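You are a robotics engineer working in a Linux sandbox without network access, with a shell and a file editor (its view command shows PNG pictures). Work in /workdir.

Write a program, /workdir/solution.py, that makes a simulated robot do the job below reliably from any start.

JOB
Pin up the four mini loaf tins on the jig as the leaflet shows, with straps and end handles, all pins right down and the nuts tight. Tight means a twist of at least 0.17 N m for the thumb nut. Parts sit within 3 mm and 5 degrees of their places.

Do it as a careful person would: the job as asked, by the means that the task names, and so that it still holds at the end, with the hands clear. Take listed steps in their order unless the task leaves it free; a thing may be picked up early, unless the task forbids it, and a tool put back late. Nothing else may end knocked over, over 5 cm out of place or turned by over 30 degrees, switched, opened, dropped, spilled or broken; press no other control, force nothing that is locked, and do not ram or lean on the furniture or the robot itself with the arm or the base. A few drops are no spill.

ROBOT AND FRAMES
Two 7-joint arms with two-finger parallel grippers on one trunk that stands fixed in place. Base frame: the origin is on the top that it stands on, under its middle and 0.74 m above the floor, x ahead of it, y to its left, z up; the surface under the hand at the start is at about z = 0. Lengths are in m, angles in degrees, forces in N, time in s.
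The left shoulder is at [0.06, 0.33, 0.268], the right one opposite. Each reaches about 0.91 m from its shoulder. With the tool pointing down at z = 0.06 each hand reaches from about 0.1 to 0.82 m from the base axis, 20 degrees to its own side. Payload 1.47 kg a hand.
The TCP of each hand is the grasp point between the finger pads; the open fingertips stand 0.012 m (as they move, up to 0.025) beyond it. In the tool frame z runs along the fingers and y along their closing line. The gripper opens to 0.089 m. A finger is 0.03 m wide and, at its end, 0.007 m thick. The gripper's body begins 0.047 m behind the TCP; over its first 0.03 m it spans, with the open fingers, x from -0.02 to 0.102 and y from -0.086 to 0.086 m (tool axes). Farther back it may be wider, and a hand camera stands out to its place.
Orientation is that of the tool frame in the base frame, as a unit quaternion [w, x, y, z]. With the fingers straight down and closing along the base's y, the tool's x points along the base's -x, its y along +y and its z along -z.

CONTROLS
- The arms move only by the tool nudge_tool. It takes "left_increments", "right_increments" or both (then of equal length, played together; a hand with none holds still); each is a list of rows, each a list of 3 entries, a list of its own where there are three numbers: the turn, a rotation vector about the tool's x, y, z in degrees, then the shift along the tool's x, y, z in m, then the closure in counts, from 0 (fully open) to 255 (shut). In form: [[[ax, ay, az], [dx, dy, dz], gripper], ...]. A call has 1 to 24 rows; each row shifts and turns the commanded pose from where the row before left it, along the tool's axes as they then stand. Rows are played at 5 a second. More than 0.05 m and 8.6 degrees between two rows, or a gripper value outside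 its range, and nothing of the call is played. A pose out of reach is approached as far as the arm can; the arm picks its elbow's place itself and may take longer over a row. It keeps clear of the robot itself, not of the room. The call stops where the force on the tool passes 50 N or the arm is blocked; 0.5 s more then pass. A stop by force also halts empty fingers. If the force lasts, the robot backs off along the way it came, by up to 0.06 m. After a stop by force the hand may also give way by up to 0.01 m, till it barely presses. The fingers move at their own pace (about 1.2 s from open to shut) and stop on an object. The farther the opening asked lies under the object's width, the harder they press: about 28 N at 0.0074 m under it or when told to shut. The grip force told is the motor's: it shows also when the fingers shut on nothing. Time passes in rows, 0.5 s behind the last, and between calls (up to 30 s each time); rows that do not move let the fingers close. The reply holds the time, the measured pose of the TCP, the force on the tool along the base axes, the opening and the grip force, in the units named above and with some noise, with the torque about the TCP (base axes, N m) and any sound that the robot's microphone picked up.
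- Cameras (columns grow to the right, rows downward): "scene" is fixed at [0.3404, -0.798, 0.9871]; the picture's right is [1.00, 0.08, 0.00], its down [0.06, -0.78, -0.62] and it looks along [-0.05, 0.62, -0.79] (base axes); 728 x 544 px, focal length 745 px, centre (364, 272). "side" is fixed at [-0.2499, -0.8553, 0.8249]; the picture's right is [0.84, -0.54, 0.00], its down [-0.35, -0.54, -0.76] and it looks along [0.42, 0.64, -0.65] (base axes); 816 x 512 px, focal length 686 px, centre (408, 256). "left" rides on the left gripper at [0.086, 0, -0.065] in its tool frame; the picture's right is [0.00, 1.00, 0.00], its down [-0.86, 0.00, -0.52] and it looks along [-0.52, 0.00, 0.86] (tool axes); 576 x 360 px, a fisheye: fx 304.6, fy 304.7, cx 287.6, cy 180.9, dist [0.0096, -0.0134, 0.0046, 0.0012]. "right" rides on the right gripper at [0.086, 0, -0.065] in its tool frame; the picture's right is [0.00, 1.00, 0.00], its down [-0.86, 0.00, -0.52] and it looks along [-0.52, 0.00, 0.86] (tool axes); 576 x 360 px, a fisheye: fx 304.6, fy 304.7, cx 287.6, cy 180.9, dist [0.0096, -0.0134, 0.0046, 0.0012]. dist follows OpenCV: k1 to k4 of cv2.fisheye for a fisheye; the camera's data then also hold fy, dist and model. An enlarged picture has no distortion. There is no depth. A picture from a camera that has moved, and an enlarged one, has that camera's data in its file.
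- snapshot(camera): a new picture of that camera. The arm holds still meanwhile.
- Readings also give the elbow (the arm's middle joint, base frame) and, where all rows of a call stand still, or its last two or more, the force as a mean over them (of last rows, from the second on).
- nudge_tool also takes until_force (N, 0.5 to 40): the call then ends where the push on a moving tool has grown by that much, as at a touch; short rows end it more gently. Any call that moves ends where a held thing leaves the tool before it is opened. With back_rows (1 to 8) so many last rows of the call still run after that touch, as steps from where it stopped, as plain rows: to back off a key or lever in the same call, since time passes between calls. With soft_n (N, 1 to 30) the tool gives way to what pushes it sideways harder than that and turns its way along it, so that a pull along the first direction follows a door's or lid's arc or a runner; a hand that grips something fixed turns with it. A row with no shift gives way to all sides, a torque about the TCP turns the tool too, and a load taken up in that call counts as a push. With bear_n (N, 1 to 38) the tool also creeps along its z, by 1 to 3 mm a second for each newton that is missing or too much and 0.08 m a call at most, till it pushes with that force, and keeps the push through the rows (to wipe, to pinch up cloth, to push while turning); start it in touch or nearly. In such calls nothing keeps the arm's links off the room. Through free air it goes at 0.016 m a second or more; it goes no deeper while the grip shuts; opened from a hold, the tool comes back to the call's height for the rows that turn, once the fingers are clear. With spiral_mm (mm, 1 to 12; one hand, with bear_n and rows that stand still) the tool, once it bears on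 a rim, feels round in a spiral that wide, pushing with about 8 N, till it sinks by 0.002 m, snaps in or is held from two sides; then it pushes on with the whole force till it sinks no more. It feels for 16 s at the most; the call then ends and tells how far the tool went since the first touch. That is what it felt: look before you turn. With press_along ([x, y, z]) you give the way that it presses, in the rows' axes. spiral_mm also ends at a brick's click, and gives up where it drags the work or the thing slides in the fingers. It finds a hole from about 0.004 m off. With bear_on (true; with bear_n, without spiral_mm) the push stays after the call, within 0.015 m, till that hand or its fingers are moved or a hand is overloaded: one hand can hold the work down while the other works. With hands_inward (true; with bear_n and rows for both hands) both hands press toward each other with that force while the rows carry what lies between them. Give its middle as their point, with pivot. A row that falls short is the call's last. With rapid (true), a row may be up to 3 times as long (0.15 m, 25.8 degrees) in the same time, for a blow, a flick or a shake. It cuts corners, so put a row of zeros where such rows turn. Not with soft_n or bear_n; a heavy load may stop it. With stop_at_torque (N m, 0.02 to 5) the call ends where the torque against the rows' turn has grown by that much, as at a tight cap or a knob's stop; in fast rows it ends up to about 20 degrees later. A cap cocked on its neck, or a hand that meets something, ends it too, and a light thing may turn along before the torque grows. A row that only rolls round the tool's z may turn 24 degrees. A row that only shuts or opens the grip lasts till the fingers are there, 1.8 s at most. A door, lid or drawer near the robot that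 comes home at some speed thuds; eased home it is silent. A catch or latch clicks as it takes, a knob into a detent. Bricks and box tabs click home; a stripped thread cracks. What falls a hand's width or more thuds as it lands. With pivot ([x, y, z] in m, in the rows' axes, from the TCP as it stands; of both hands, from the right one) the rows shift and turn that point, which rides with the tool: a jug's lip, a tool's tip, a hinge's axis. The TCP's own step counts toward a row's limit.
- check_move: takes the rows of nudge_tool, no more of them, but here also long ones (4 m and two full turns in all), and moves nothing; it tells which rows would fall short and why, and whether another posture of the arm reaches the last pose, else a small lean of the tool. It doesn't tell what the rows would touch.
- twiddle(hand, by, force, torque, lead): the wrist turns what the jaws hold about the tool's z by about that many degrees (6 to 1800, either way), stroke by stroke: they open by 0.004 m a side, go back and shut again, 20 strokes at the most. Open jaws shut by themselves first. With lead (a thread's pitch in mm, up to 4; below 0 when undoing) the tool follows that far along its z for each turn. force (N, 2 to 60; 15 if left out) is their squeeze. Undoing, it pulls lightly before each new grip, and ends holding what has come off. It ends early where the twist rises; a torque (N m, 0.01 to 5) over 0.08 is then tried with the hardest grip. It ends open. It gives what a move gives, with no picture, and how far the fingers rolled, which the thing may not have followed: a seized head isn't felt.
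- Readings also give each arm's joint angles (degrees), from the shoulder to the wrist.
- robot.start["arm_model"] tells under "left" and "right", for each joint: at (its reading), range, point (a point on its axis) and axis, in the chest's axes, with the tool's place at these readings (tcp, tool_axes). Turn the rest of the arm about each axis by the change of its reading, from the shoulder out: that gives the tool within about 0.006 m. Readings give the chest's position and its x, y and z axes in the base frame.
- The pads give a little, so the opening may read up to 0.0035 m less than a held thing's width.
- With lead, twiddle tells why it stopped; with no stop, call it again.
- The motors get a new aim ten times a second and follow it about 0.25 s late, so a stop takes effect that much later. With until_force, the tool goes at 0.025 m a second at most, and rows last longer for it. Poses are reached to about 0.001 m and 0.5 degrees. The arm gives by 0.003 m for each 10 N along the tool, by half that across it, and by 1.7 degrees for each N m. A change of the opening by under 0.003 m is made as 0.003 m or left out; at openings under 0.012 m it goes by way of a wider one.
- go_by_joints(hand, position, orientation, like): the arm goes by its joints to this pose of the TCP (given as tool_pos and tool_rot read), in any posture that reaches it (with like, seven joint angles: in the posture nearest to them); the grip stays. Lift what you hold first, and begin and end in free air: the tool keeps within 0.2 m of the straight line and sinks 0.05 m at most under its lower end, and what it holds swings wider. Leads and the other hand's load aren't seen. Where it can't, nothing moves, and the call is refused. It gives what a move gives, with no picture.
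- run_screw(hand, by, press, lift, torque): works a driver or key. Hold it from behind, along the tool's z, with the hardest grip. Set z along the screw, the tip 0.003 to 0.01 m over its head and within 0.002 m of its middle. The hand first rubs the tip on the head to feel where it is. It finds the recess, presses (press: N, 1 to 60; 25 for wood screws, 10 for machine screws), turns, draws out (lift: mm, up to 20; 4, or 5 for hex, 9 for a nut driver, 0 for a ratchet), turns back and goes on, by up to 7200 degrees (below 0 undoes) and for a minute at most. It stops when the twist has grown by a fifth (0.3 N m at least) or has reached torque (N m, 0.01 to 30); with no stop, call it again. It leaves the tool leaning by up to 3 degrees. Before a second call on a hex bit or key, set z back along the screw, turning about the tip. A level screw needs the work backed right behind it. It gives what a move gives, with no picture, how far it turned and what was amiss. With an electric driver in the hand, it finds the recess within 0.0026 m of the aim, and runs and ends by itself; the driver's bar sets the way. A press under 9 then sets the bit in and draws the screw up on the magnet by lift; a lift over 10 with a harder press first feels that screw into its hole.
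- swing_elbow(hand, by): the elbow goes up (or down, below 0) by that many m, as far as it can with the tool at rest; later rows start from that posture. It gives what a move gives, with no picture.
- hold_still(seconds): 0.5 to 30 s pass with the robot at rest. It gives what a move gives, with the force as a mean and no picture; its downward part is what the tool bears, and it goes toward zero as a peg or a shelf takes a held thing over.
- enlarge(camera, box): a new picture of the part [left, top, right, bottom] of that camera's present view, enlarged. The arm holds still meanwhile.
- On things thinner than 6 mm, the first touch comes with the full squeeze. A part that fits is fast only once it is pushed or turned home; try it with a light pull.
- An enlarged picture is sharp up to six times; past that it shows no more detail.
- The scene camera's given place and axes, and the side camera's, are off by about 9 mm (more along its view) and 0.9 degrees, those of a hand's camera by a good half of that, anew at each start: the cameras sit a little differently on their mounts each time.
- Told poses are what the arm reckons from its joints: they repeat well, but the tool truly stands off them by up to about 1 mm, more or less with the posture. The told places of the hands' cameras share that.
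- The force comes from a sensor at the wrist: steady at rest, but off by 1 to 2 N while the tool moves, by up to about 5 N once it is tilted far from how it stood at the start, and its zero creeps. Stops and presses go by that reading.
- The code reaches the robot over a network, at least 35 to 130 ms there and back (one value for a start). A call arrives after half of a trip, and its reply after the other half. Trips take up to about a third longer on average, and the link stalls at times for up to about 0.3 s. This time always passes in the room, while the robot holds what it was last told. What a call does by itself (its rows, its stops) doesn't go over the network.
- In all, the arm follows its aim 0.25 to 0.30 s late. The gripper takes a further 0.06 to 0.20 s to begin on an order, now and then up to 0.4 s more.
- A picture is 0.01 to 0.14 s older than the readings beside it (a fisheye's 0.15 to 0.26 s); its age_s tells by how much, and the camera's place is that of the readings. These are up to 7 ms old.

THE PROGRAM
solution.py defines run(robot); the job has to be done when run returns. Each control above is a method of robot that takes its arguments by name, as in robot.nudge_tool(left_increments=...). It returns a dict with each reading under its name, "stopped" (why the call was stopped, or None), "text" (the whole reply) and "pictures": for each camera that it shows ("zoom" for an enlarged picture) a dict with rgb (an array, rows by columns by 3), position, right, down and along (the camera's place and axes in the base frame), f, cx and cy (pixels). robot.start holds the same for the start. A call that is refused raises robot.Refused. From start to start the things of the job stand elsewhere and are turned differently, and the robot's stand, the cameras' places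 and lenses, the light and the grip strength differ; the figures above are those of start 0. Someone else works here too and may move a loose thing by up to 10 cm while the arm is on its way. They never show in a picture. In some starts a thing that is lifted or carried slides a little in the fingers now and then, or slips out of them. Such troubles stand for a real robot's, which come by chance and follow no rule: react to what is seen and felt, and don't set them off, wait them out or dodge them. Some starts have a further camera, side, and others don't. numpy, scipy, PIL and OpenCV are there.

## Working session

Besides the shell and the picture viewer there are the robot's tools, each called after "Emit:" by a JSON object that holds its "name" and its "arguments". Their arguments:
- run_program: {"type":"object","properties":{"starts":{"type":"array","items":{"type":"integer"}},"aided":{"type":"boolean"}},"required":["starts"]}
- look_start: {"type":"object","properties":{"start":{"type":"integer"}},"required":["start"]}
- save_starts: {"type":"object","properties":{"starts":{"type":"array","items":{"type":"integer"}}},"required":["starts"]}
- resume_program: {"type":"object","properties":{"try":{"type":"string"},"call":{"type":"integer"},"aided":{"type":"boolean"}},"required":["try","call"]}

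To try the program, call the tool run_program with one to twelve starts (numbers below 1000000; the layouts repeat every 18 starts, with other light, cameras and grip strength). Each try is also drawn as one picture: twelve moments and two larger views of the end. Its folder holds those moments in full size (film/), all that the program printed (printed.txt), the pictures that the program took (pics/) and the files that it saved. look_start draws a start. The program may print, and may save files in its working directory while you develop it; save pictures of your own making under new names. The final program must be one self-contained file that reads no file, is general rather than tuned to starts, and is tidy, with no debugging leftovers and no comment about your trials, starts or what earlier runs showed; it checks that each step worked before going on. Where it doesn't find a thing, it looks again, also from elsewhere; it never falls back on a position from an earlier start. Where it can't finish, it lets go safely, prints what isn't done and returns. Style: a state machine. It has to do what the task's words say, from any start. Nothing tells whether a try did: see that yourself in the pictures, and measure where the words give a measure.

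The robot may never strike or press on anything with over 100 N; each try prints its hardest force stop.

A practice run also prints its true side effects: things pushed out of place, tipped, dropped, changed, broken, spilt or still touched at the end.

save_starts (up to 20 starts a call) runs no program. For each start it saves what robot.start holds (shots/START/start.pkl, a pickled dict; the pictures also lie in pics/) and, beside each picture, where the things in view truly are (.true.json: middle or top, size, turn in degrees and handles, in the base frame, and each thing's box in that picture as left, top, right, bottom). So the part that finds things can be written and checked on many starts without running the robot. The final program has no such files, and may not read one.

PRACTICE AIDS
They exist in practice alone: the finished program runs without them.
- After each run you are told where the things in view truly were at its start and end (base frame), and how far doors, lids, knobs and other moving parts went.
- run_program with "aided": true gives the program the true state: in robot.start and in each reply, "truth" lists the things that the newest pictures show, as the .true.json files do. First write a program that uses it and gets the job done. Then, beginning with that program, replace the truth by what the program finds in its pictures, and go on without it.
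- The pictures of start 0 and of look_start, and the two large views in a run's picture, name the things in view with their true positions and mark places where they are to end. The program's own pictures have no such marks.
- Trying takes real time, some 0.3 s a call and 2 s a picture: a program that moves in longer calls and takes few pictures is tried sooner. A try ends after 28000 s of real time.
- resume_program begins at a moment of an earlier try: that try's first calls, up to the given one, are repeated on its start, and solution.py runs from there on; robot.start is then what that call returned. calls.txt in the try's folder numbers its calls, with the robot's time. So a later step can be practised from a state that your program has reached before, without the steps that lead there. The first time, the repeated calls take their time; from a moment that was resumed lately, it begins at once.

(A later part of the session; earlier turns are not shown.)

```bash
            s.log.append((n,k,s.strip(d),time.time())); s.t=d.get('t',s.t)
            if d.get('pictures'): s.truth=d.get('truth') or []
            side='left' if 'left_increments' in k or k.get('hand')=='left' else 'right'
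            extra=[a+':'+str(v) for a,v in d.items() if not any(a.startswith(x) for x in ('left_','right_','chest','text','truth','pictures','stopped')) and a!='t' and 'joints allow' not in a]
            if n in('nudge_tool','twiddle') and (d.get('stopped') or extra or n=='twiddle'):
                print('      #%d'%(len(s.log)-1),n,{a:v for a,v in k.items() if 'incr' not in a and a!='press_along'},d.get(side+'_tool_pos'),'F',d.get(side+'_wrist_force'),'w',d.get(side+'_width'),str(d.get('stopped'))[:110],extra or '')
            return d
        return f
    def save(s): pickle.dump(s.log,open('log.pkl','wb'))
NAMES={'tin':'mini loaf tin','strap':'flat strap','pin':'tack pin','end handle':'end handle','thumb nut':'thumb nut'}
def near_truth(kind,p):
    T=[o for o in ROBOT.truth if o.get('name')==NAMES[kind.name] and 'centre' in o]
    if not T: return ''
    c=apply(p,{'tin':(0,0,.021),'strap':(0,0,.00125),'pin':(0,0,0),'end handle':(0,.003,.0085)}.get(kind.name,(0,0,0)))
    o=min(T,key=lambda o:np.linalg.norm(o['centre']-c))
    return 'err %s tilt %s'%(np.round((c-o['centre'])*1000,1),o['tilt'])
def traced(name,show):
    old=globals()[name]
    def new(*a,**k):
        r=old(*a,**k); print('      #%d'%(len(ROBOT.log)-1),name,show(r,*a)); return r
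    globals()[name]=new
def traced_method(cls,name,show):
    old=getattr(cls,name)
    def new(*a,**k):
        r=old(*a,**k); print('      #%d'%(len(ROBOT.log)-1),name,show(r,*a)); return r
    setattr(cls,name,new)
def state(name):
    old=getattr(Job,name)
    def new(self):
        ex=''
        if name=='next_step' and self.steps: ex='======== %s %s'%(self.steps[0][0].name,self.steps[0][1][:2,3])
        if name=='recover' or name=='give_up': ex='!!!!!!!! '+self.setbacks[-1]
        if name=='grasp': g=self.errand.grip; ex='%s part %s yaw %.0f facing %.0f lean %.0f cost %.2f'%(self.hand.side,self.errand.part[:3,3],yaw_of(self.errand.part),yaw_of(g),lean_of(g)*np.sign(g[2,0]),self.errand.cost)
        if name=='carry': ex='w %.4f f %.1f'%(self.hand.read('width'),self.hand.read('grip_force'))
        if name=='check': ex=str(self.hand.read('tool_pos'))
        if name not in('examine','insert','align'): print('%6.1f #%d %s %s'%(ROBOT.t,len(ROBOT.log)-1,name,ex))
        sys.stdout.flush()
        return old(self)
    setattr(Job,name,new)
traced('spot',lambda r,v,kind,*a:[np.round(p[:2,3],3).tolist() for p in r])
traced('in_grip',lambda r,v,kind,e,o:'%.2f d %s %s %s'%(r[1],np.round((inverse(e)@r[0])[:3,3]*1000,1),np.round(turn_of(inverse(e)@r[0]),1),near_truth(kind,r[0])))
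traced('sight_socket',lambda r,v,kind,s:np.round((r-s)[:2,3]*1000,1))
traced_method(Job,'look_for',lambda r,s,p,reach:'%.2f d %s %.1f %s'%(r[1],np.round((r[0]-p)[:2,3]*1000,1),wrap(yaw_of(r[0])-yaw_of(p))*bool(s.kind.period),near_truth(s.kind,r[0])))
traced_method(Job,'touch_top',lambda r,*a:round(r*1000,1))
traced_method(Job,'calibrate_hand',lambda r,s,h:(h.side,h.jig[:3,3],round(yaw_of(h.jig),2)))
import inspect as _i
for _n,_f in list(vars(Job).items()):
    if callable(_f) and _n in STATES: state(_n)
_run=run
def run(robot):
    global ROBOT
    ROBOT=robot=LogRobot(robot)
    sys.stdout=open('out.txt','w')
    try: _run(robot)
    except Exception: traceback.print_exc(file=sys.stdout)
    finally:
        print('END t',robot.t); robot.save(); sys.stdout.close(); sys.stdout=sys.__stdout__
        L=open('out.txt').read().split('\n'); print('\n'.join([l for l in L if '!!!!' in l or 'Stopped' in l or 'Error' in l or 'END' in l][-8:]))
E
cat > w/build.sh <<'E'
#!/bin/bash
cd /workdir
cat src/*.py > solution.py
if [ "$1" != final ]; then
  echo "STATES='find_jig calibrate next_step search approach examine grasp drag carry align insert tighten check recover put_back give_up retreat'.split()" >> solution.py
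  cat w/devtail.py >> solution.py
  [ -n "$2" ] && echo "$2" >> solution.py
fi
python3 -c "import solution" && wc -l solution.py
E
chmod +x w/build.sh; w/build.sh; python3 -m pyflakes solution.py 2>/dev/null | head
sed -i "s/kind={'tin':Tin,'strap':Strap,'handle':Handle,'pin':Pin,'nut':Nut}/Tin,Strap,Handle,Pin,Nut=TIN,STRAP,HANDLE,PIN,NUT\nkind={'tin':Tin,'strap':Strap,'handle':Handle,'pin':Pin,'nut':Nut}/" w/d1.py
sed -i "s/g=spot(v,kind,kind.rest,rd\[cam+'_width'\]);/g=[(p,likeness(v,kind.outline,p,0.089)) for p in spot(v,kind,kind.rest,rd[cam+'_width'])];/" w/d2.py; python3 w/d2.py tin | grep -v '\[\] false \[\]'
```

```text
1386 solution.py
011_start1 26 0.8s [(0.7, 7.4, 0), (0.88, 4.6, 0), (0.9, 3.9, 1)] false []
011_start1 29 0.5s [(0.87, 3.1, -1), (0.89, 2.1, -1)] false []
011_start1 32 0.7s [('miss', 0.46), ('miss', 0.52)] false []
011_start2 26 0.7s [(0.8, 1.5, 0), (0.87, 1.2, 0), (0.87, 1.0, 0), (0.87, 0.9, 1)] false []
011_start2 29 0.6s [(0.87, 1.4, -1), (0.89, 0.8, 0)] false []
011_start2 32 0.8s [('miss', 0.45), ('miss', 0.56)] false []
011_start5 26 0.6s [(0.81, 1.0, -1), (0.89, 0.9, 0), (0.9, 0.2, 0)] false []
011_start5 29 0.5s [(0.86, 1.5, -1), (0.9, 0.9, 1)] false []
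011_start5 32 0.6s [('miss', 0.48), ('miss', 0.58)] false []
011_start11 26 0.6s [(0.72, 1.2, 0), (0.89, 1.6, 0)] false []
011_start11 29 0.6s [(0.89, 1.1, 1), (0.88, 1.2, 0)] false []
011_start11 32 0.7s [('miss', 0.46), ('miss', 0.58)] false []
011_start11 60 0.6s [('miss', 0.66)] false []
011_start14 26 0.6s [(0.85, 1.3, 0), (0.84, 1.7, 0), (0.9, 1.6, -1), (0.9, 1.6, 0)] false []
011_start14 29 0.5s [(0.86, 1.0, 1), (0.89, 1.1, 0), (0.89, 1.0, 0)] false []
011_start14 32 0.7s [('miss', 0.48)] false []
010_start4 26 0.9s [(0.85, 2.1, 1), (0.87, 1.5, 0), (0.9, 1.9, 0), (0.88, 2.2, 0)] false []
010_start4 29 0.7s [(0.88, 1.4, 0), (0.92, 0.3, 0), (0.88, 1.3, 1)] false []
010_start16 25 0.6s [(0.9, 2.2, -1), (0.9, 1.9, -1), (0.9, 0.8, 0)] false []
010_start16 28 0.7s [(0.89, 2.4, 0), (0.91, 1.3, -1)] false []
010_start16 31 0.7s [('miss', 0.44), ('miss', 0.54)] false []
010_start16 40 0.6s [('miss', 0.64)] false []
011_start0 25 0.7s [('miss', 0.56), (0.85, 1.4, 0), (0.88, 1.0, 1), (0.91, 1.3, 0)] false []
```

Emit:
{"name": "run_program", "arguments": {"starts": [0,3,4,5,14,16,17,9], "aided": true}}

```text
start 0: the program ran to its end; ended at 1344 s after 499 calls; force stops 0; side effects: none; picture: runs/013_start0/film.png
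truly, at the start (base frame, m): mini loaf tin middle [0.055, 0.139, 0.021], turned -73.0 degrees; mini loaf tin middle [0.237, 0.362, 0.021], turned 168.0 degrees; mini loaf tin middle [0.317, 0.203, 0.021], turned -100.0 degrees; mini loaf tin middle [0.407, 0.342, 0.021], turned 24.0 degrees; flat strap middle [0.418, -0.05, 0.015], turned -90.0 degrees; flat strap middle [0.466, -0.05, 0.015], turned -90.0 degrees; tack pin middle [0.195, -0.305, 0.025], turned -90.0 degrees; tack pin middle [0.195, -0.35, 0.025], turned -90.0 degrees; tack pin middle [0.238, -0.305, 0.025], turned -90.0 degrees; tack pin middle [0.238, -0.35, 0.025], turned -90.0 degrees; tack pin middle [0.281, -0.305, 0.025], turned -90.0 degrees; tack pin middle [0.281, -0.35, 0.025], turned -90.0 degrees; tack pin middle [0.324, -0.305, 0.025], turned -90.0 degrees; tack pin middle [0.324, -0.35, 0.025], turned -90.0 degrees; end handle middle [0.418, -0.294, 0.009], turned -114.0 degrees; end handle middle [0.493, -0.36, 0.009], turned -90.0 degrees
truly, at the end (base frame, m): mini loaf tin middle [0.301, 0.067, 0.039], turned -90.0 degrees; mini loaf tin middle [0.3, -0.089, 0.039], turned 90.0 degrees; mini loaf tin middle [0.3, -0.167, 0.039], turned -90.0 degrees; mini loaf tin middle [0.3, -0.011, 0.039], turned -90.0 degrees; flat strap middle [0.332, -0.05, 0.061], turned -90.0 degrees; flat strap middle [0.268, -0.05, 0.061], turned -90.0 degrees; tack pin middle [0.332, -0.167, 0.062], turned -90.0 degrees; tack pin middle [0.332, 0.067, 0.062], turned -46.0 degrees; tack pin middle [0.268, -0.167, 0.062], turned -92.0 degrees; tack pin middle [0.268, 0.067, 0.062], turned 0.0 degrees; tack pin middle [0.268, -0.089, 0.062], turned -88.0 degrees; tack pin middle [0.332, -0.011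, 0.062], turned -45.0 degrees; tack pin middle [0.268, -0.011, 0.062], turned -45.0 degrees; tack pin middle [0.332, -0.089, 0.062], turned -45.0 degrees; end handle middle [0.3, -0.229, 0.071], turned -90.0 degrees; end handle middle [0.3, 0.129, 0.071], turned 90.0 degrees
END t 1344.4

start 3: the program ran to its end; ended at 1298 s after 476 calls; force stops 0; side effects: none; picture: runs/013_start3/film.png
truly, at the start (base frame, m): mini loaf tin middle [0.087, 0.578, 0.021], turned -55.0 degrees; mini loaf tin middle [0.073, 0.749, 0.021], turned -122.0 degrees; mini loaf tin middle [0.375, 0.727, 0.021], turned -86.0 degrees; mini loaf tin middle [0.345, 0.815, 0.021], turned -82.0 degrees; flat strap middle [0.418, 0.45, 0.015], turned -91.0 degrees; flat strap middle [0.466, 0.45, 0.015], turned -90.0 degrees; tack pin middle [0.195, 0.195, 0.025], turned -90.0 degrees; tack pin middle [0.195, 0.15, 0.025], turned -90.0 degrees; tack pin middle [0.238, 0.195, 0.025], turned -90.0 degrees; tack pin middle [0.238, 0.15, 0.025], turned -90.0 degrees; tack pin middle [0.281, 0.195, 0.025], turned -90.0 degrees; tack pin middle [0.281, 0.15, 0.025], turned -90.0 degrees; tack pin middle [0.324, 0.195, 0.025], turned -90.0 degrees; tack pin middle [0.324, 0.15, 0.025], turned -90.0 degrees; end handle middle [0.456, 0.199, 0.009], turned 57.0 degrees; end handle middle [0.472, 0.075, 0.009], turned -88.0 degrees
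truly, at the end (base frame, m): mini loaf tin middle [0.3, 0.333, 0.039], turned -90.0 degrees; mini loaf tin middle [0.301, 0.567, 0.039], turned 90.0 degrees; mini loaf tin middle [0.3, 0.489, 0.039], turned -90.0 degrees; mini loaf tin middle [0.3, 0.411, 0.039], turned -90.0 degrees; flat strap middle [0.333, 0.45, 0.061], turned -90.0 degrees; flat strap middle [0.268, 0.449, 0.061], turned -90.0 degrees; tack pin middle [0.333, 0.567, 0.062], turned 0.0 degrees; tack pin middle [0.332, 0.489, 0.062], turned 0.0 degrees; tack pin middle [0.268, 0.567, 0.062], turned 12.0 degrees; tack pin middle [0.268, 0.333, 0.062], turned -38.0 degrees; tack pin middle [0.333, 0.411, 0.062], turned -45.0 degrees; tack pin middle [0.333, 0.333, 0.062], turned -45.0 degrees; tack pin middle [0.268, 0.411, 0.062], turned -45.0 degrees; tack pin middle [0.268, 0.489, 0.062], turned 0.0 degrees; end handle middle [0.3, 0.629, 0.071], turned 90.0 degrees; end handle middle [0.299, 0.27, 0.071], turned -90.0 degrees
END t 1297.7

start 4: the program ran to its end; ended at 1374 s after 455 calls; force stops 0; side effects: none; picture: runs/013_start4/film.png
truly, at the start (base frame, m): mini loaf tin middle [0.166, 0.509, 0.021], turned -8.0 degrees; mini loaf tin middle [0.142, 0.693, 0.021], turned 137.0 degrees; mini loaf tin middle [0.369, 0.503, 0.021], turned -104.0 degrees; mini loaf tin middle [0.293, 0.665, 0.021], turned -82.0 degrees; flat strap middle [0.418, 0.25, 0.015], turned -90.0 degrees; flat strap middle [0.466, 0.25, 0.015], turned -90.0 degrees; tack pin middle [0.195, -0.005, 0.025], turned -90.0 degrees; tack pin middle [0.195, -0.05, 0.025], turned -90.0 degrees; tack pin middle [0.238, -0.005, 0.025], turned -90.0 degrees; tack pin middle [0.238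, -0.05, 0.025], turned -90.0 degrees; tack pin middle [0.281, -0.005, 0.025], turned -90.0 degrees; tack pin middle [0.281, -0.05, 0.025], turned -90.0 degrees; tack pin middle [0.324, -0.005, 0.025], turned -90.0 degrees; tack pin middle [0.324, -0.05, 0.025], turned -90.0 degrees; end handle middle [0.447, -0.018, 0.009], turned -96.0 degrees; end handle middle [0.473, -0.094, 0.009], turned -74.0 degrees
truly, at the end (base frame, m): mini loaf tin middle [0.3, 0.367, 0.039], turned -90.0 degrees; mini loaf tin middle [0.301, 0.133, 0.039], turned 90.0 degrees; mini loaf tin middle [0.301, 0.211, 0.039], turned -89.0 degrees; mini loaf tin middle [0.301, 0.289, 0.039], turned -90.0 degrees; flat strap middle [0.333, 0.25, 0.061], turned -90.0 degrees; flat strap middle [0.268, 0.25, 0.061], turned -90.0 degrees; tack pin middle [0.268, 0.211, 0.062], turned -43.0 degrees; tack pin middle [0.332, 0.132, 0.062], turned -45.0 degrees; tack pin middle [0.268, 0.367, 0.062], turned 0.0 degrees; tack pin middle [0.332, 0.211, 0.062], turned -45.0 degrees; tack pin middle [0.333, 0.289, 0.062], turned -45.0 degrees; tack pin middle [0.333, 0.366, 0.062], turned -45.0 degrees; tack pin middle [0.268, 0.133, 0.062], turned -87.0 degrees; tack pin middle [0.269, 0.288, 0.062], turned -45.0 degrees; end handle middle [0.3, 0.071, 0.071], turned -90.0 degrees; end handle middle [0.3, 0.429, 0.071], turned 90.0 degrees
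END t 1373.7

start 5: the program ran to its end; ended at 1341 s after 493 calls; force stops 0; side effects: none; picture: runs/013_start5/film.png
truly, at the start (base frame, m): mini loaf tin middle [0.185, 0.274, 0.021], turned 122.0 degrees; mini loaf tin middle [0.248, 0.408, 0.021], turned -111.0 degrees; mini loaf tin middle [0.337, 0.303, 0.021], turned -86.0 degrees; mini loaf tin middle [0.458, 0.476, 0.021], turned 62.0 degrees; flat strap middle [0.418, 0.05, 0.015], turned -90.0 degrees; flat strap middle [0.466, 0.05, 0.015], turned -90.0 degrees; tack pin middle [0.195, -0.205, 0.025], turned -90.0 degrees; tack pin middle [0.195, -0.25, 0.025], turned -90.0 degrees; tack pin middle [0.238, -0.205, 0.025], turned -90.0 degrees; tack pin middle [0.238, -0.25, 0.025], turned -90.0 degrees; tack pin middle [0.281, -0.205, 0.025], turned -90.0 degrees; tack pin middle [0.281, -0.25, 0.025], turned -90.0 degrees; tack pin middle [0.324, -0.205, 0.025], turned -90.0 degrees; tack pin middle [0.324, -0.25, 0.025], turned -90.0 degrees; end handle middle [0.478, -0.179, 0.009], turned -82.0 degrees; end handle middle [0.454, -0.315, 0.009], turned -106.0 degrees
truly, at the end (base frame, m): mini loaf tin middle [0.3, 0.011, 0.039], turned 90.0 degrees; mini loaf tin middle [0.3, 0.167, 0.039], turned -90.0 degrees; mini loaf tin middle [0.3, -0.067, 0.039], turned -90.0 degrees; mini loaf tin middle [0.3, 0.089, 0.039], turned 90.0 degrees; flat strap middle [0.332, 0.049, 0.061], turned -90.0 degrees; flat strap middle [0.268, 0.05, 0.061], turned -90.0 degrees; tack pin middle [0.268, 0.089, 0.062], turned -45.0 degrees; tack pin middle [0.332, 0.01, 0.062], turned -45.0 degrees; tack pin middle [0.268, 0.167, 0.062], turned -45.0 degrees; tack pin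 middle [0.332, 0.088, 0.062], turned -45.0 degrees; tack pin middle [0.268, 0.011, 0.062], turned -105.0 degrees; tack pin middle [0.332, 0.167, 0.062], turned -45.0 degrees; tack pin middle [0.268, -0.067, 0.062], turned 165.0 degrees; tack pin middle [0.332, -0.067, 0.062], turned -45.0 degrees; end handle middle [0.301, 0.229, 0.071], turned 90.0 degrees; end handle middle [0.3, -0.129, 0.071], turned -90.0 degrees
END t 1340.8

start 14: the program ran to its end; ended at 418 s after 294 calls; force stops 0; side effects: none; picture: runs/013_start14/film.png
truly, at the start (base frame, m): mini loaf tin middle [0.225, 0.338, 0.021], turned -91.0 degrees; mini loaf tin middle [0.188, 0.432, 0.021], turned 116.0 degrees; mini loaf tin middle [0.377, 0.31, 0.021], turned -102.0 degrees; mini loaf tin middle [0.32, 0.481, 0.021], turned -171.0 degrees; flat strap middle [0.418, 0.05, 0.015], turned -90.0 degrees; flat strap middle [0.466, 0.05, 0.015], turned -90.0 degrees; tack pin middle [0.195, -0.205, 0.025], turned -90.0 degrees; tack pin middle [0.195, -0.25, 0.025], turned -90.0 degrees; tack pin middle [0.238, -0.205, 0.025], turned -90.0 degrees; tack pin middle [0.238, -0.25, 0.025], turned -90.0 degrees; tack pin middle [0.281, -0.205, 0.025], turned -90.0 degrees; tack pin middle [0.281, -0.25, 0.025], turned -90.0 degrees; tack pin middle [0.324, -0.205, 0.025], turned -90.0 degrees; tack pin middle [0.324, -0.25, 0.025], turned -90.0 degrees; end handle middle [0.483, -0.243, 0.009], turned -89.0 degrees; end handle middle [0.495, -0.312, 0.009], turned -74.0 degrees
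truly, at the end (base frame, m): mini loaf tin middle [0.3, 0.011, 0.039], turned -89.0 degrees; mini loaf tin middle [0.299, 0.09, 0.039], turned 90.0 degrees; mini loaf tin middle [0.299, 0.167, 0.039], turned -90.0 degrees; mini loaf tin middle [0.3, -0.067, 0.039], turned 90.0 degrees; flat strap middle [0.332, 0.05, 0.061], turned -90.0 degrees; flat strap middle [0.269, 0.05, 0.061], turned -90.0 degrees; tack pin middle [0.286, 0.054, 0.023], turned -94.0 degrees; tack pin middle [0.332, 0.011, 0.063], turned -43.0 degrees; tack pin middle [0.238, -0.205, 0.025], turned -90.0 degrees; tack pin middle [0.238, -0.25, 0.025], turned -90.0 degrees; tack pin middle [0.268, 0.011, 0.063], turned -105.0 degrees; tack pin middle [0.281, -0.25, 0.025], turned -90.0 degrees; tack pin middle [0.268, -0.067, 0.063], turned -75.0 degrees; tack pin middle [0.332, -0.067, 0.063], turned -136.0 degrees; end handle middle [0.483, -0.243, 0.009], turned -89.0 degrees; end handle middle [0.495, -0.312, 0.009], turned -74.0 degrees
 392.7 #271 recover !!!!!!!! the left arm did not get there (out of reach)
 398.8 #278 recover !!!!!!!! the pin was not made out between the fingers
 401.6 #281 recover !!!!!!!! the pin was not made out between the fingers
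 404.4 #284 recover !!!!!!!! the pin was not made out between the fingers
 407.3 #287 recover !!!!!!!! the pin was not made out between the fingers
 410.1 #290 give_up !!!!!!!! the pin was not made out between the fingers
Stopped because the pin was not made out between the fingers. Not done: 5 x pin, 2 x end handle, 4 x thumb nut
END t 417.9

start 16: the program ran to its end; ended at 576 s after 394 calls; force stops 0; side effects: none; picture: runs/013_start16/film.png
truly, at the start (base frame, m): mini loaf tin middle [0.075, 0.612, 0.021], turned 13.0 degrees; mini loaf tin middle [0.221, 0.809, 0.021], turned -132.0 degrees; mini loaf tin middle [0.393, 0.731, 0.021], turned 115.0 degrees; mini loaf tin middle [0.449, 0.868, 0.021], turned -127.0 degrees; flat strap middle [0.418, 0.45, 0.015], turned -90.0 degrees; flat strap middle [0.466, 0.45, 0.015], turned -90.0 degrees; tack pin middle [0.195, 0.195, 0.025], turned -90.0 degrees; tack pin middle [0.195, 0.15, 0.025], turned -90.0 degrees; tack pin middle [0.238, 0.195, 0.025], turned -90.0 degrees; tack pin middle [0.238, 0.15, 0.025], turned -90.0 degrees; tack pin middle [0.281, 0.195, 0.025], turned -90.0 degrees; tack pin middle [0.281, 0.15, 0.025], turned -90.0 degrees; tack pin middle [0.324, 0.195, 0.025], turned -90.0 degrees; tack pin middle [0.324, 0.15, 0.025], turned -90.0 degrees; end handle middle [0.443, 0.203, 0.009], turned 83.0 degrees; end handle middle [0.438, 0.123, 0.009], turned -120.0 degrees
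truly, at the end (base frame, m): mini loaf tin middle [0.301, 0.567, 0.039], turned -90.0 degrees; mini loaf tin middle [0.301, 0.411, 0.039], turned 90.0 degrees; mini loaf tin middle [0.301, 0.333, 0.039], turned 91.0 degrees; mini loaf tin middle [0.3, 0.489, 0.039], turned -90.0 degrees; flat strap middle [0.333, 0.451, 0.061], turned -90.0 degrees; flat strap middle [0.268, 0.451, 0.061], turned -90.0 degrees; tack pin middle [0.332, 0.567, 0.063], turned -2.0 degrees; tack pin middle [0.332, 0.489, 0.063], turned 0.0 degrees; tack pin middle [0.268, 0.567, 0.063], turned 1.0 degrees; tack pin middle [0.268, 0.333, 0.063], turned -45.0 degrees; tack pin middle [0.332, 0.411, 0.063], turned -45.0 degrees; tack pin middle [0.332, 0.333, 0.063], turned -45.0 degrees; tack pin middle [0.268, 0.411, 0.063], turned -45.0 degrees; tack pin middle [0.268, 0.489, 0.063], turned 1.0 degrees; end handle middle [0.3, 0.274, 0.08], turned -90.0 degrees; end handle middle [0.3, 0.27, 0.072], turned -90.0 degrees
 495.8 #344 recover !!!!!!!! the left arm did not get there (out of reach)
 520.2 #361 recover !!!!!!!! the end handle did not go onto its seat
 529.4 #368 recover !!!!!!!! the end handle did not go onto its seat
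 540.7 #375 recover !!!!!!!! the end handle did not go onto its seat
 553.6 #382 recover !!!!!!!! the end handle did not go onto its seat
 565.6 #389 give_up !!!!!!!! the end handle did not go onto its seat
Stopped because the end handle did not go onto its seat. Not done: 2 x end handle, 4 x thumb nut
END t 576.3

start 17: the program ran to its end; ended at 1311 s after 495 calls; force stops 0; side effects: none; picture: runs/013_start17/film.png
truly, at the start (base frame, m): mini loaf tin middle [0.079, 0.566, 0.021], turned -122.0 degrees; mini loaf tin middle [0.21, 0.748, 0.021], turned 145.0 degrees; mini loaf tin middle [0.36, 0.627, 0.021], turned -78.0 degrees; mini loaf tin middle [0.341, 0.75, 0.021], turned 47.0 degrees; flat strap middle [0.418, 0.35, 0.015], turned -90.0 degrees; flat strap middle [0.466, 0.35, 0.015], turned -90.0 degrees; tack pin middle [0.195, 0.095, 0.025], turned -90.0 degrees; tack pin middle [0.195, 0.05, 0.025], turned -90.0 degrees; tack pin middle [0.238, 0.095, 0.025], turned -90.0 degrees; tack pin middle [0.238, 0.05, 0.025], turned -90.0 degrees; tack pin middle [0.281, 0.095, 0.025], turned -90.0 degrees; tack pin middle [0.281, 0.05, 0.025], turned -90.0 degrees; tack pin middle [0.324, 0.095, 0.025], turned -90.0 degrees; tack pin middle [0.324, 0.05, 0.025], turned -90.0 degrees; end handle middle [0.475, 0.105, 0.009], turned -97.0 degrees; end handle middle [0.309, -0.063, 0.009], turned -74.0 degrees
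truly, at the end (base frame, m): mini loaf tin middle [0.3, 0.389, 0.039], turned 90.0 degrees; mini loaf tin middle [0.301, 0.468, 0.039], turned 90.0 degrees; mini loaf tin middle [0.3, 0.311, 0.039], turned -90.0 degrees; mini loaf tin middle [0.3, 0.233, 0.039], turned -90.0 degrees; flat strap middle [0.268, 0.35, 0.061], turned -90.0 degrees; flat strap middle [0.332, 0.35, 0.061], turned -90.0 degrees; tack pin middle [0.332, 0.233, 0.062], turned -45.0 degrees; tack pin middle [0.268, 0.233, 0.062], turned -45.0 degrees; tack pin middle [0.332, 0.467, 0.062], turned 0.0 degrees; tack pin middle [0.268, 0.467, 0.062], turned 0.0 degrees; tack pin middle [0.332, 0.311, 0.062], turned -45.0 degrees; tack pin middle [0.268, 0.311, 0.062], turned -45.0 degrees; tack pin middle [0.268, 0.389, 0.062], turned -45.0 degrees; tack pin middle [0.332, 0.389, 0.062], turned -45.0 degrees; end handle middle [0.3, 0.171, 0.071], turned -90.0 degrees; end handle middle [0.301, 0.53, 0.071], turned 90.0 degrees
  57.2 #37 recover !!!!!!!! the left arm did not get there (stopped in row 7 (left hand): the held thing left the tool; the commanded pose is now the measured one)
 191.2 #123 recover !!!!!!!! the left arm did not get there (stopped in row 6 (left hand): the held thing left the tool; the commanded pose is now the measured one)
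END t 1311.2

start 9: the program ran to its end; ended at 640 s after 425 calls; force stops 0; side effects: jig nut is still touched; strap does not stay where it was left; tack pin does not stay where it was left; tack pin does not stay where it was left; picture: runs/013_start9/film.png
truly, at the start (base frame, m): mini loaf tin middle [0.124, 0.64, 0.021], turned -41.0 degrees; mini loaf tin middle [0.252, 0.883, 0.021], turned -176.0 degrees; mini loaf tin middle [0.384, 0.709, 0.021], turned -77.0 degrees; mini loaf tin middle [0.394, 0.882, 0.021], turned -41.0 degrees; flat strap middle [0.418, 0.45, 0.015], turned -90.0 degrees; flat strap middle [0.466, 0.45, 0.015], turned -90.0 degrees; tack pin middle [0.195, 0.195, 0.025], turned -90.0 degrees; tack pin middle [0.195, 0.15, 0.025], turned -90.0 degrees; tack pin middle [0.238, 0.195, 0.025], turned -90.0 degrees; tack pin middle [0.238, 0.15, 0.025], turned -90.0 degrees; tack pin middle [0.281, 0.195, 0.025], turned -90.0 degrees; tack pin middle [0.281, 0.15, 0.025], turned -90.0 degrees; tack pin middle [0.324, 0.195, 0.025], turned -90.0 degrees; tack pin middle [0.324, 0.15, 0.025], turned -90.0 degrees; end handle middle [0.502, 0.18, 0.009], turned -79.0 degrees; end handle middle [0.435, 0.083, 0.009], turned -76.0 degrees
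truly, at the end (base frame, m): mini loaf tin middle [0.3, 0.489, 0.039], turned -90.0 degrees; mini loaf tin middle [0.3, 0.567, 0.039], turned 90.0 degrees; mini loaf tin middle [0.3, 0.411, 0.039], turned -90.0 degrees; mini loaf tin middle [0.3, 0.333, 0.039], turned -90.0 degrees; flat strap middle [0.332, 0.45, 0.061], turned -90.0 degrees; flat strap middle [0.268, 0.45, 0.062], turned -90.0 degrees; tack pin middle [0.332, 0.566, 0.063], turned -138.0 degrees; tack pin middle [0.332, 0.489, 0.063], turned -166.0 degrees; tack pin middle [0.268, 0.567, 0.063], turned 136.0 degrees; tack pin middle [0.268, 0.333, 0.063], turned 76.0 degrees; tack pin middle [0.333, 0.411, 0.063], turned 15.0 degrees; tack pin middle [0.332, 0.333, 0.063], turned 171.0 degrees; tack pin middle [0.268, 0.411, 0.063], turned -104.0 degrees; tack pin middle [0.268, 0.489, 0.063], turned 83.0 degrees; end handle middle [0.301, 0.629, 0.071], turned 90.0 degrees; end handle middle [0.3, 0.271, 0.071], turned -90.0 degrees
 617.0 #405 recover !!!!!!!! the left arm did not get there (stopped in row 6 (left hand): the held thing left the tool; the commanded pose is now the measured one)
 630.5 #415 recover !!!!!!!! the left arm did not get there (out of reach)
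 631.5 #416 recover !!!!!!!! the left arm did not get there (out of reach)
 634.0 #418 recover !!!!!!!! the left arm did not get there (out of reach)
 635.0 #419 recover !!!!!!!! the left arm did not get there (out of reach)
 638.8 #423 give_up !!!!!!!! the left arm did not get there (out of reach)
Stopped because the left arm did not get there (out of reach). Not done: 4 x thumb nut
END t 640.0
```

```bash
cd /workdir && wc -l src/*.py && cat w/build.sh && cat w/devtail.py && ls runs | tail -20
```

```text
   82 src/10_geometry.py
  197 src/20_view.py
   50 src/25_arm.py
  200 src/30_hand.py
   82 src/40_jig.py
  100 src/45_parts.py
  123 src/50_seeing.py
  109 src/55_bench.py
  372 src/60_job.py
 1315 total
#!/bin/bash
cd /workdir
cat src/*.py > solution.py
if [ "$1" != final ]; then
  echo "STATES='find_jig calibrate next_step search approach examine grasp drag carry align insert tighten check recover put_back give_up retreat'.split()" >> solution.py
  cat w/devtail.py >> solution.py
  [ -n "$2" ] && echo "$2" >> solution.py
fi
python3 -c "import solution" && wc -l solution.py

import pickle, time, sys, traceback
np.set_printoptions(precision=4,suppress=True,linewidth=200)
class LogRobot:
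    def __init__(s,r):
        s.r=r; s.start=r.start; s.Refused=r.Refused; s.log=[('start',{},s.strip(r.start),time.time())]; s.t=0; s.truth=[]
    def strip(s,d):
        d=dict(d); d['pictures']={k:{a:(b if a!='rgb' else cv2.imencode('.png',b)[1]) for a,b in p.items()} for k,p in d.get('pictures',{}).items()}; return d
    def __getattr__(s,n):
        def f(**k):
            try: d=getattr(s.r,n)(**k)
            except s.Refused as e: print('      REFUSED',n,e); raise
            s.log.append((n,k,s.strip(d),time.time())); s.t=d.get('t',s.t)
            if d.get('pictures'): s.truth=d.get('truth') or []
            side='left' if 'left_increments' in k or k.get('hand')=='left' else 'right'
            extra=[a+':'+str(v) for a,v in d.items() if not any(a.startswith(x) for x in ('left_','right_','chest','text','truth','pictures','stopped')) and a!='t' and 'joints allow' not in a]
            if n in('nudge_tool','twiddle') and (d.get('stopped') or extra or n=='twiddle'):
                print('      #%d'%(len(s.log)-1),n,{a:v for a,v in k.items() if 'incr' not in a and a!='press_along'},d.get(side+'_tool_pos'),'F',d.get(side+'_wrist_force'),'w',d.get(side+'_width'),str(d.get('stopped'))[:110],extra or '')
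            return d
        return f
    def save(s): pickle.dump(s.log,open('log.pkl','wb'))
NAMES={'tin':'mini loaf tin','strap':'flat strap','pin':'tack pin','end handle':'end handle','thumb nut':'thumb nut'}
def near_truth(kind,p):
    T=[o for o in ROBOT.truth if o.get('name')==NAMES[kind.name] and 'centre' in o]
    if not T: return ''
    c=apply(p,{'tin':(0,0,.021),'strap':(0,0,.00125),'pin':(0,0,0),'end handle':(0,.003,.0085)}.get(kind.name,(0,0,0)))
    o=min(T,key=lambda o:np.linalg.norm(o['centre']-c))
    return 'err %s tilt %s'%(np.round((c-o['centre'])*1000,1),o['tilt'])
def traced(name,show):
    old=globals()[name]
    def new(*a,**k):
        r=old(*a,**k); print('      #%d'%(len(ROBOT.log)-1),name,show(r,*a)); return r
    globals()[name]=new
def traced_method(cls,name,show):
    old=getattr(cls,name)
    def new(*a,**k):
        r=old(*a,**k); print('      #%d'%(len(ROBOT.log)-1),name,show(r,*a)); return r
    setattr(cls,name,new)
def state(name):
    old=getattr(Job,name)
    def new(self):
        ex=''
        if name=='next_step' and self.steps: ex='======== %s %s'%(self.steps[0][0].name,self.steps[0][1][:2,3])
        if name=='recover' or name=='give_up': ex='!!!!!!!! '+self.setbacks[-1]
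        if name=='grasp': g=self.errand.grip; ex='%s part %s yaw %.0f facing %.0f lean %.0f cost %.2f'%(self.hand.side,self.errand.part[:3,3],yaw_of(self.errand.part),yaw_of(g),lean_of(g)*np.sign(g[2,0]),self.errand.cost)
        if name=='carry': ex='w %.4f f %.1f'%(self.hand.read('width'),self.hand.read('grip_force'))
        if name=='check': ex=str(self.hand.read('tool_pos'))
        if name not in('examine','insert','align'): print('%6.1f #%d %s %s'%(ROBOT.t,len(ROBOT.log)-1,name,ex))
        sys.stdout.flush()
        return old(self)
    setattr(Job,name,new)
traced('spot',lambda r,v,kind,*a:[np.round(p[:2,3],3).tolist() for p in r])
traced('in_grip',lambda r,v,kind,e,o:'%.2f d %s %s %s'%(r[1],np.round((inverse(e)@r[0])[:3,3]*1000,1),np.round(turn_of(inverse(e)@r[0]),1),near_truth(kind,r[0])))
traced('sight_socket',lambda r,v,kind,s:np.round((r-s)[:2,3]*1000,1))
traced_method(Job,'look_for',lambda r,s,p,reach:'%.2f d %s %.1f %s'%(r[1],np.round((r[0]-p)[:2,3]*1000,1),wrap(yaw_of(r[0])-yaw_of(p))*bool(s.kind.period),near_truth(s.kind,r[0])))
traced_method(Job,'touch_top',lambda r,*a:round(r*1000,1))
traced_method(Job,'calibrate_hand',lambda r,s,h:(h.side,h.jig[:3,3],round(yaw_of(h.jig),2)))
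import inspect as _i
for _n,_f in list(vars(Job).items()):
    if callable(_f) and _n in STATES: state(_n)
_run=run
def run(robot):
    global ROBOT
    ROBOT=robot=LogRobot(robot)
    sys.stdout=open('out.txt','w')
    try: _run(robot)
    except Exception: traceback.print_exc(file=sys.stdout)
    finally:
        print('END t',robot.t); robot.save(); sys.stdout.close(); sys.stdout=sys.__stdout__
        L=open('out.txt').read().split('\n'); print('\n'.join([l for l in L if '!!!!' in l or 'Stopped' in l or 'Error' in l or 'END' in l][-8:]))
010_start5
011_start0
011_start1
011_start11
011_start14
011_start2
011_start5
012_start0
012_start1
012_start11
012_start2
012_start5
013_start0
013_start14
013_start16
013_start17
013_start3
013_start4
013_start5
013_start9
```

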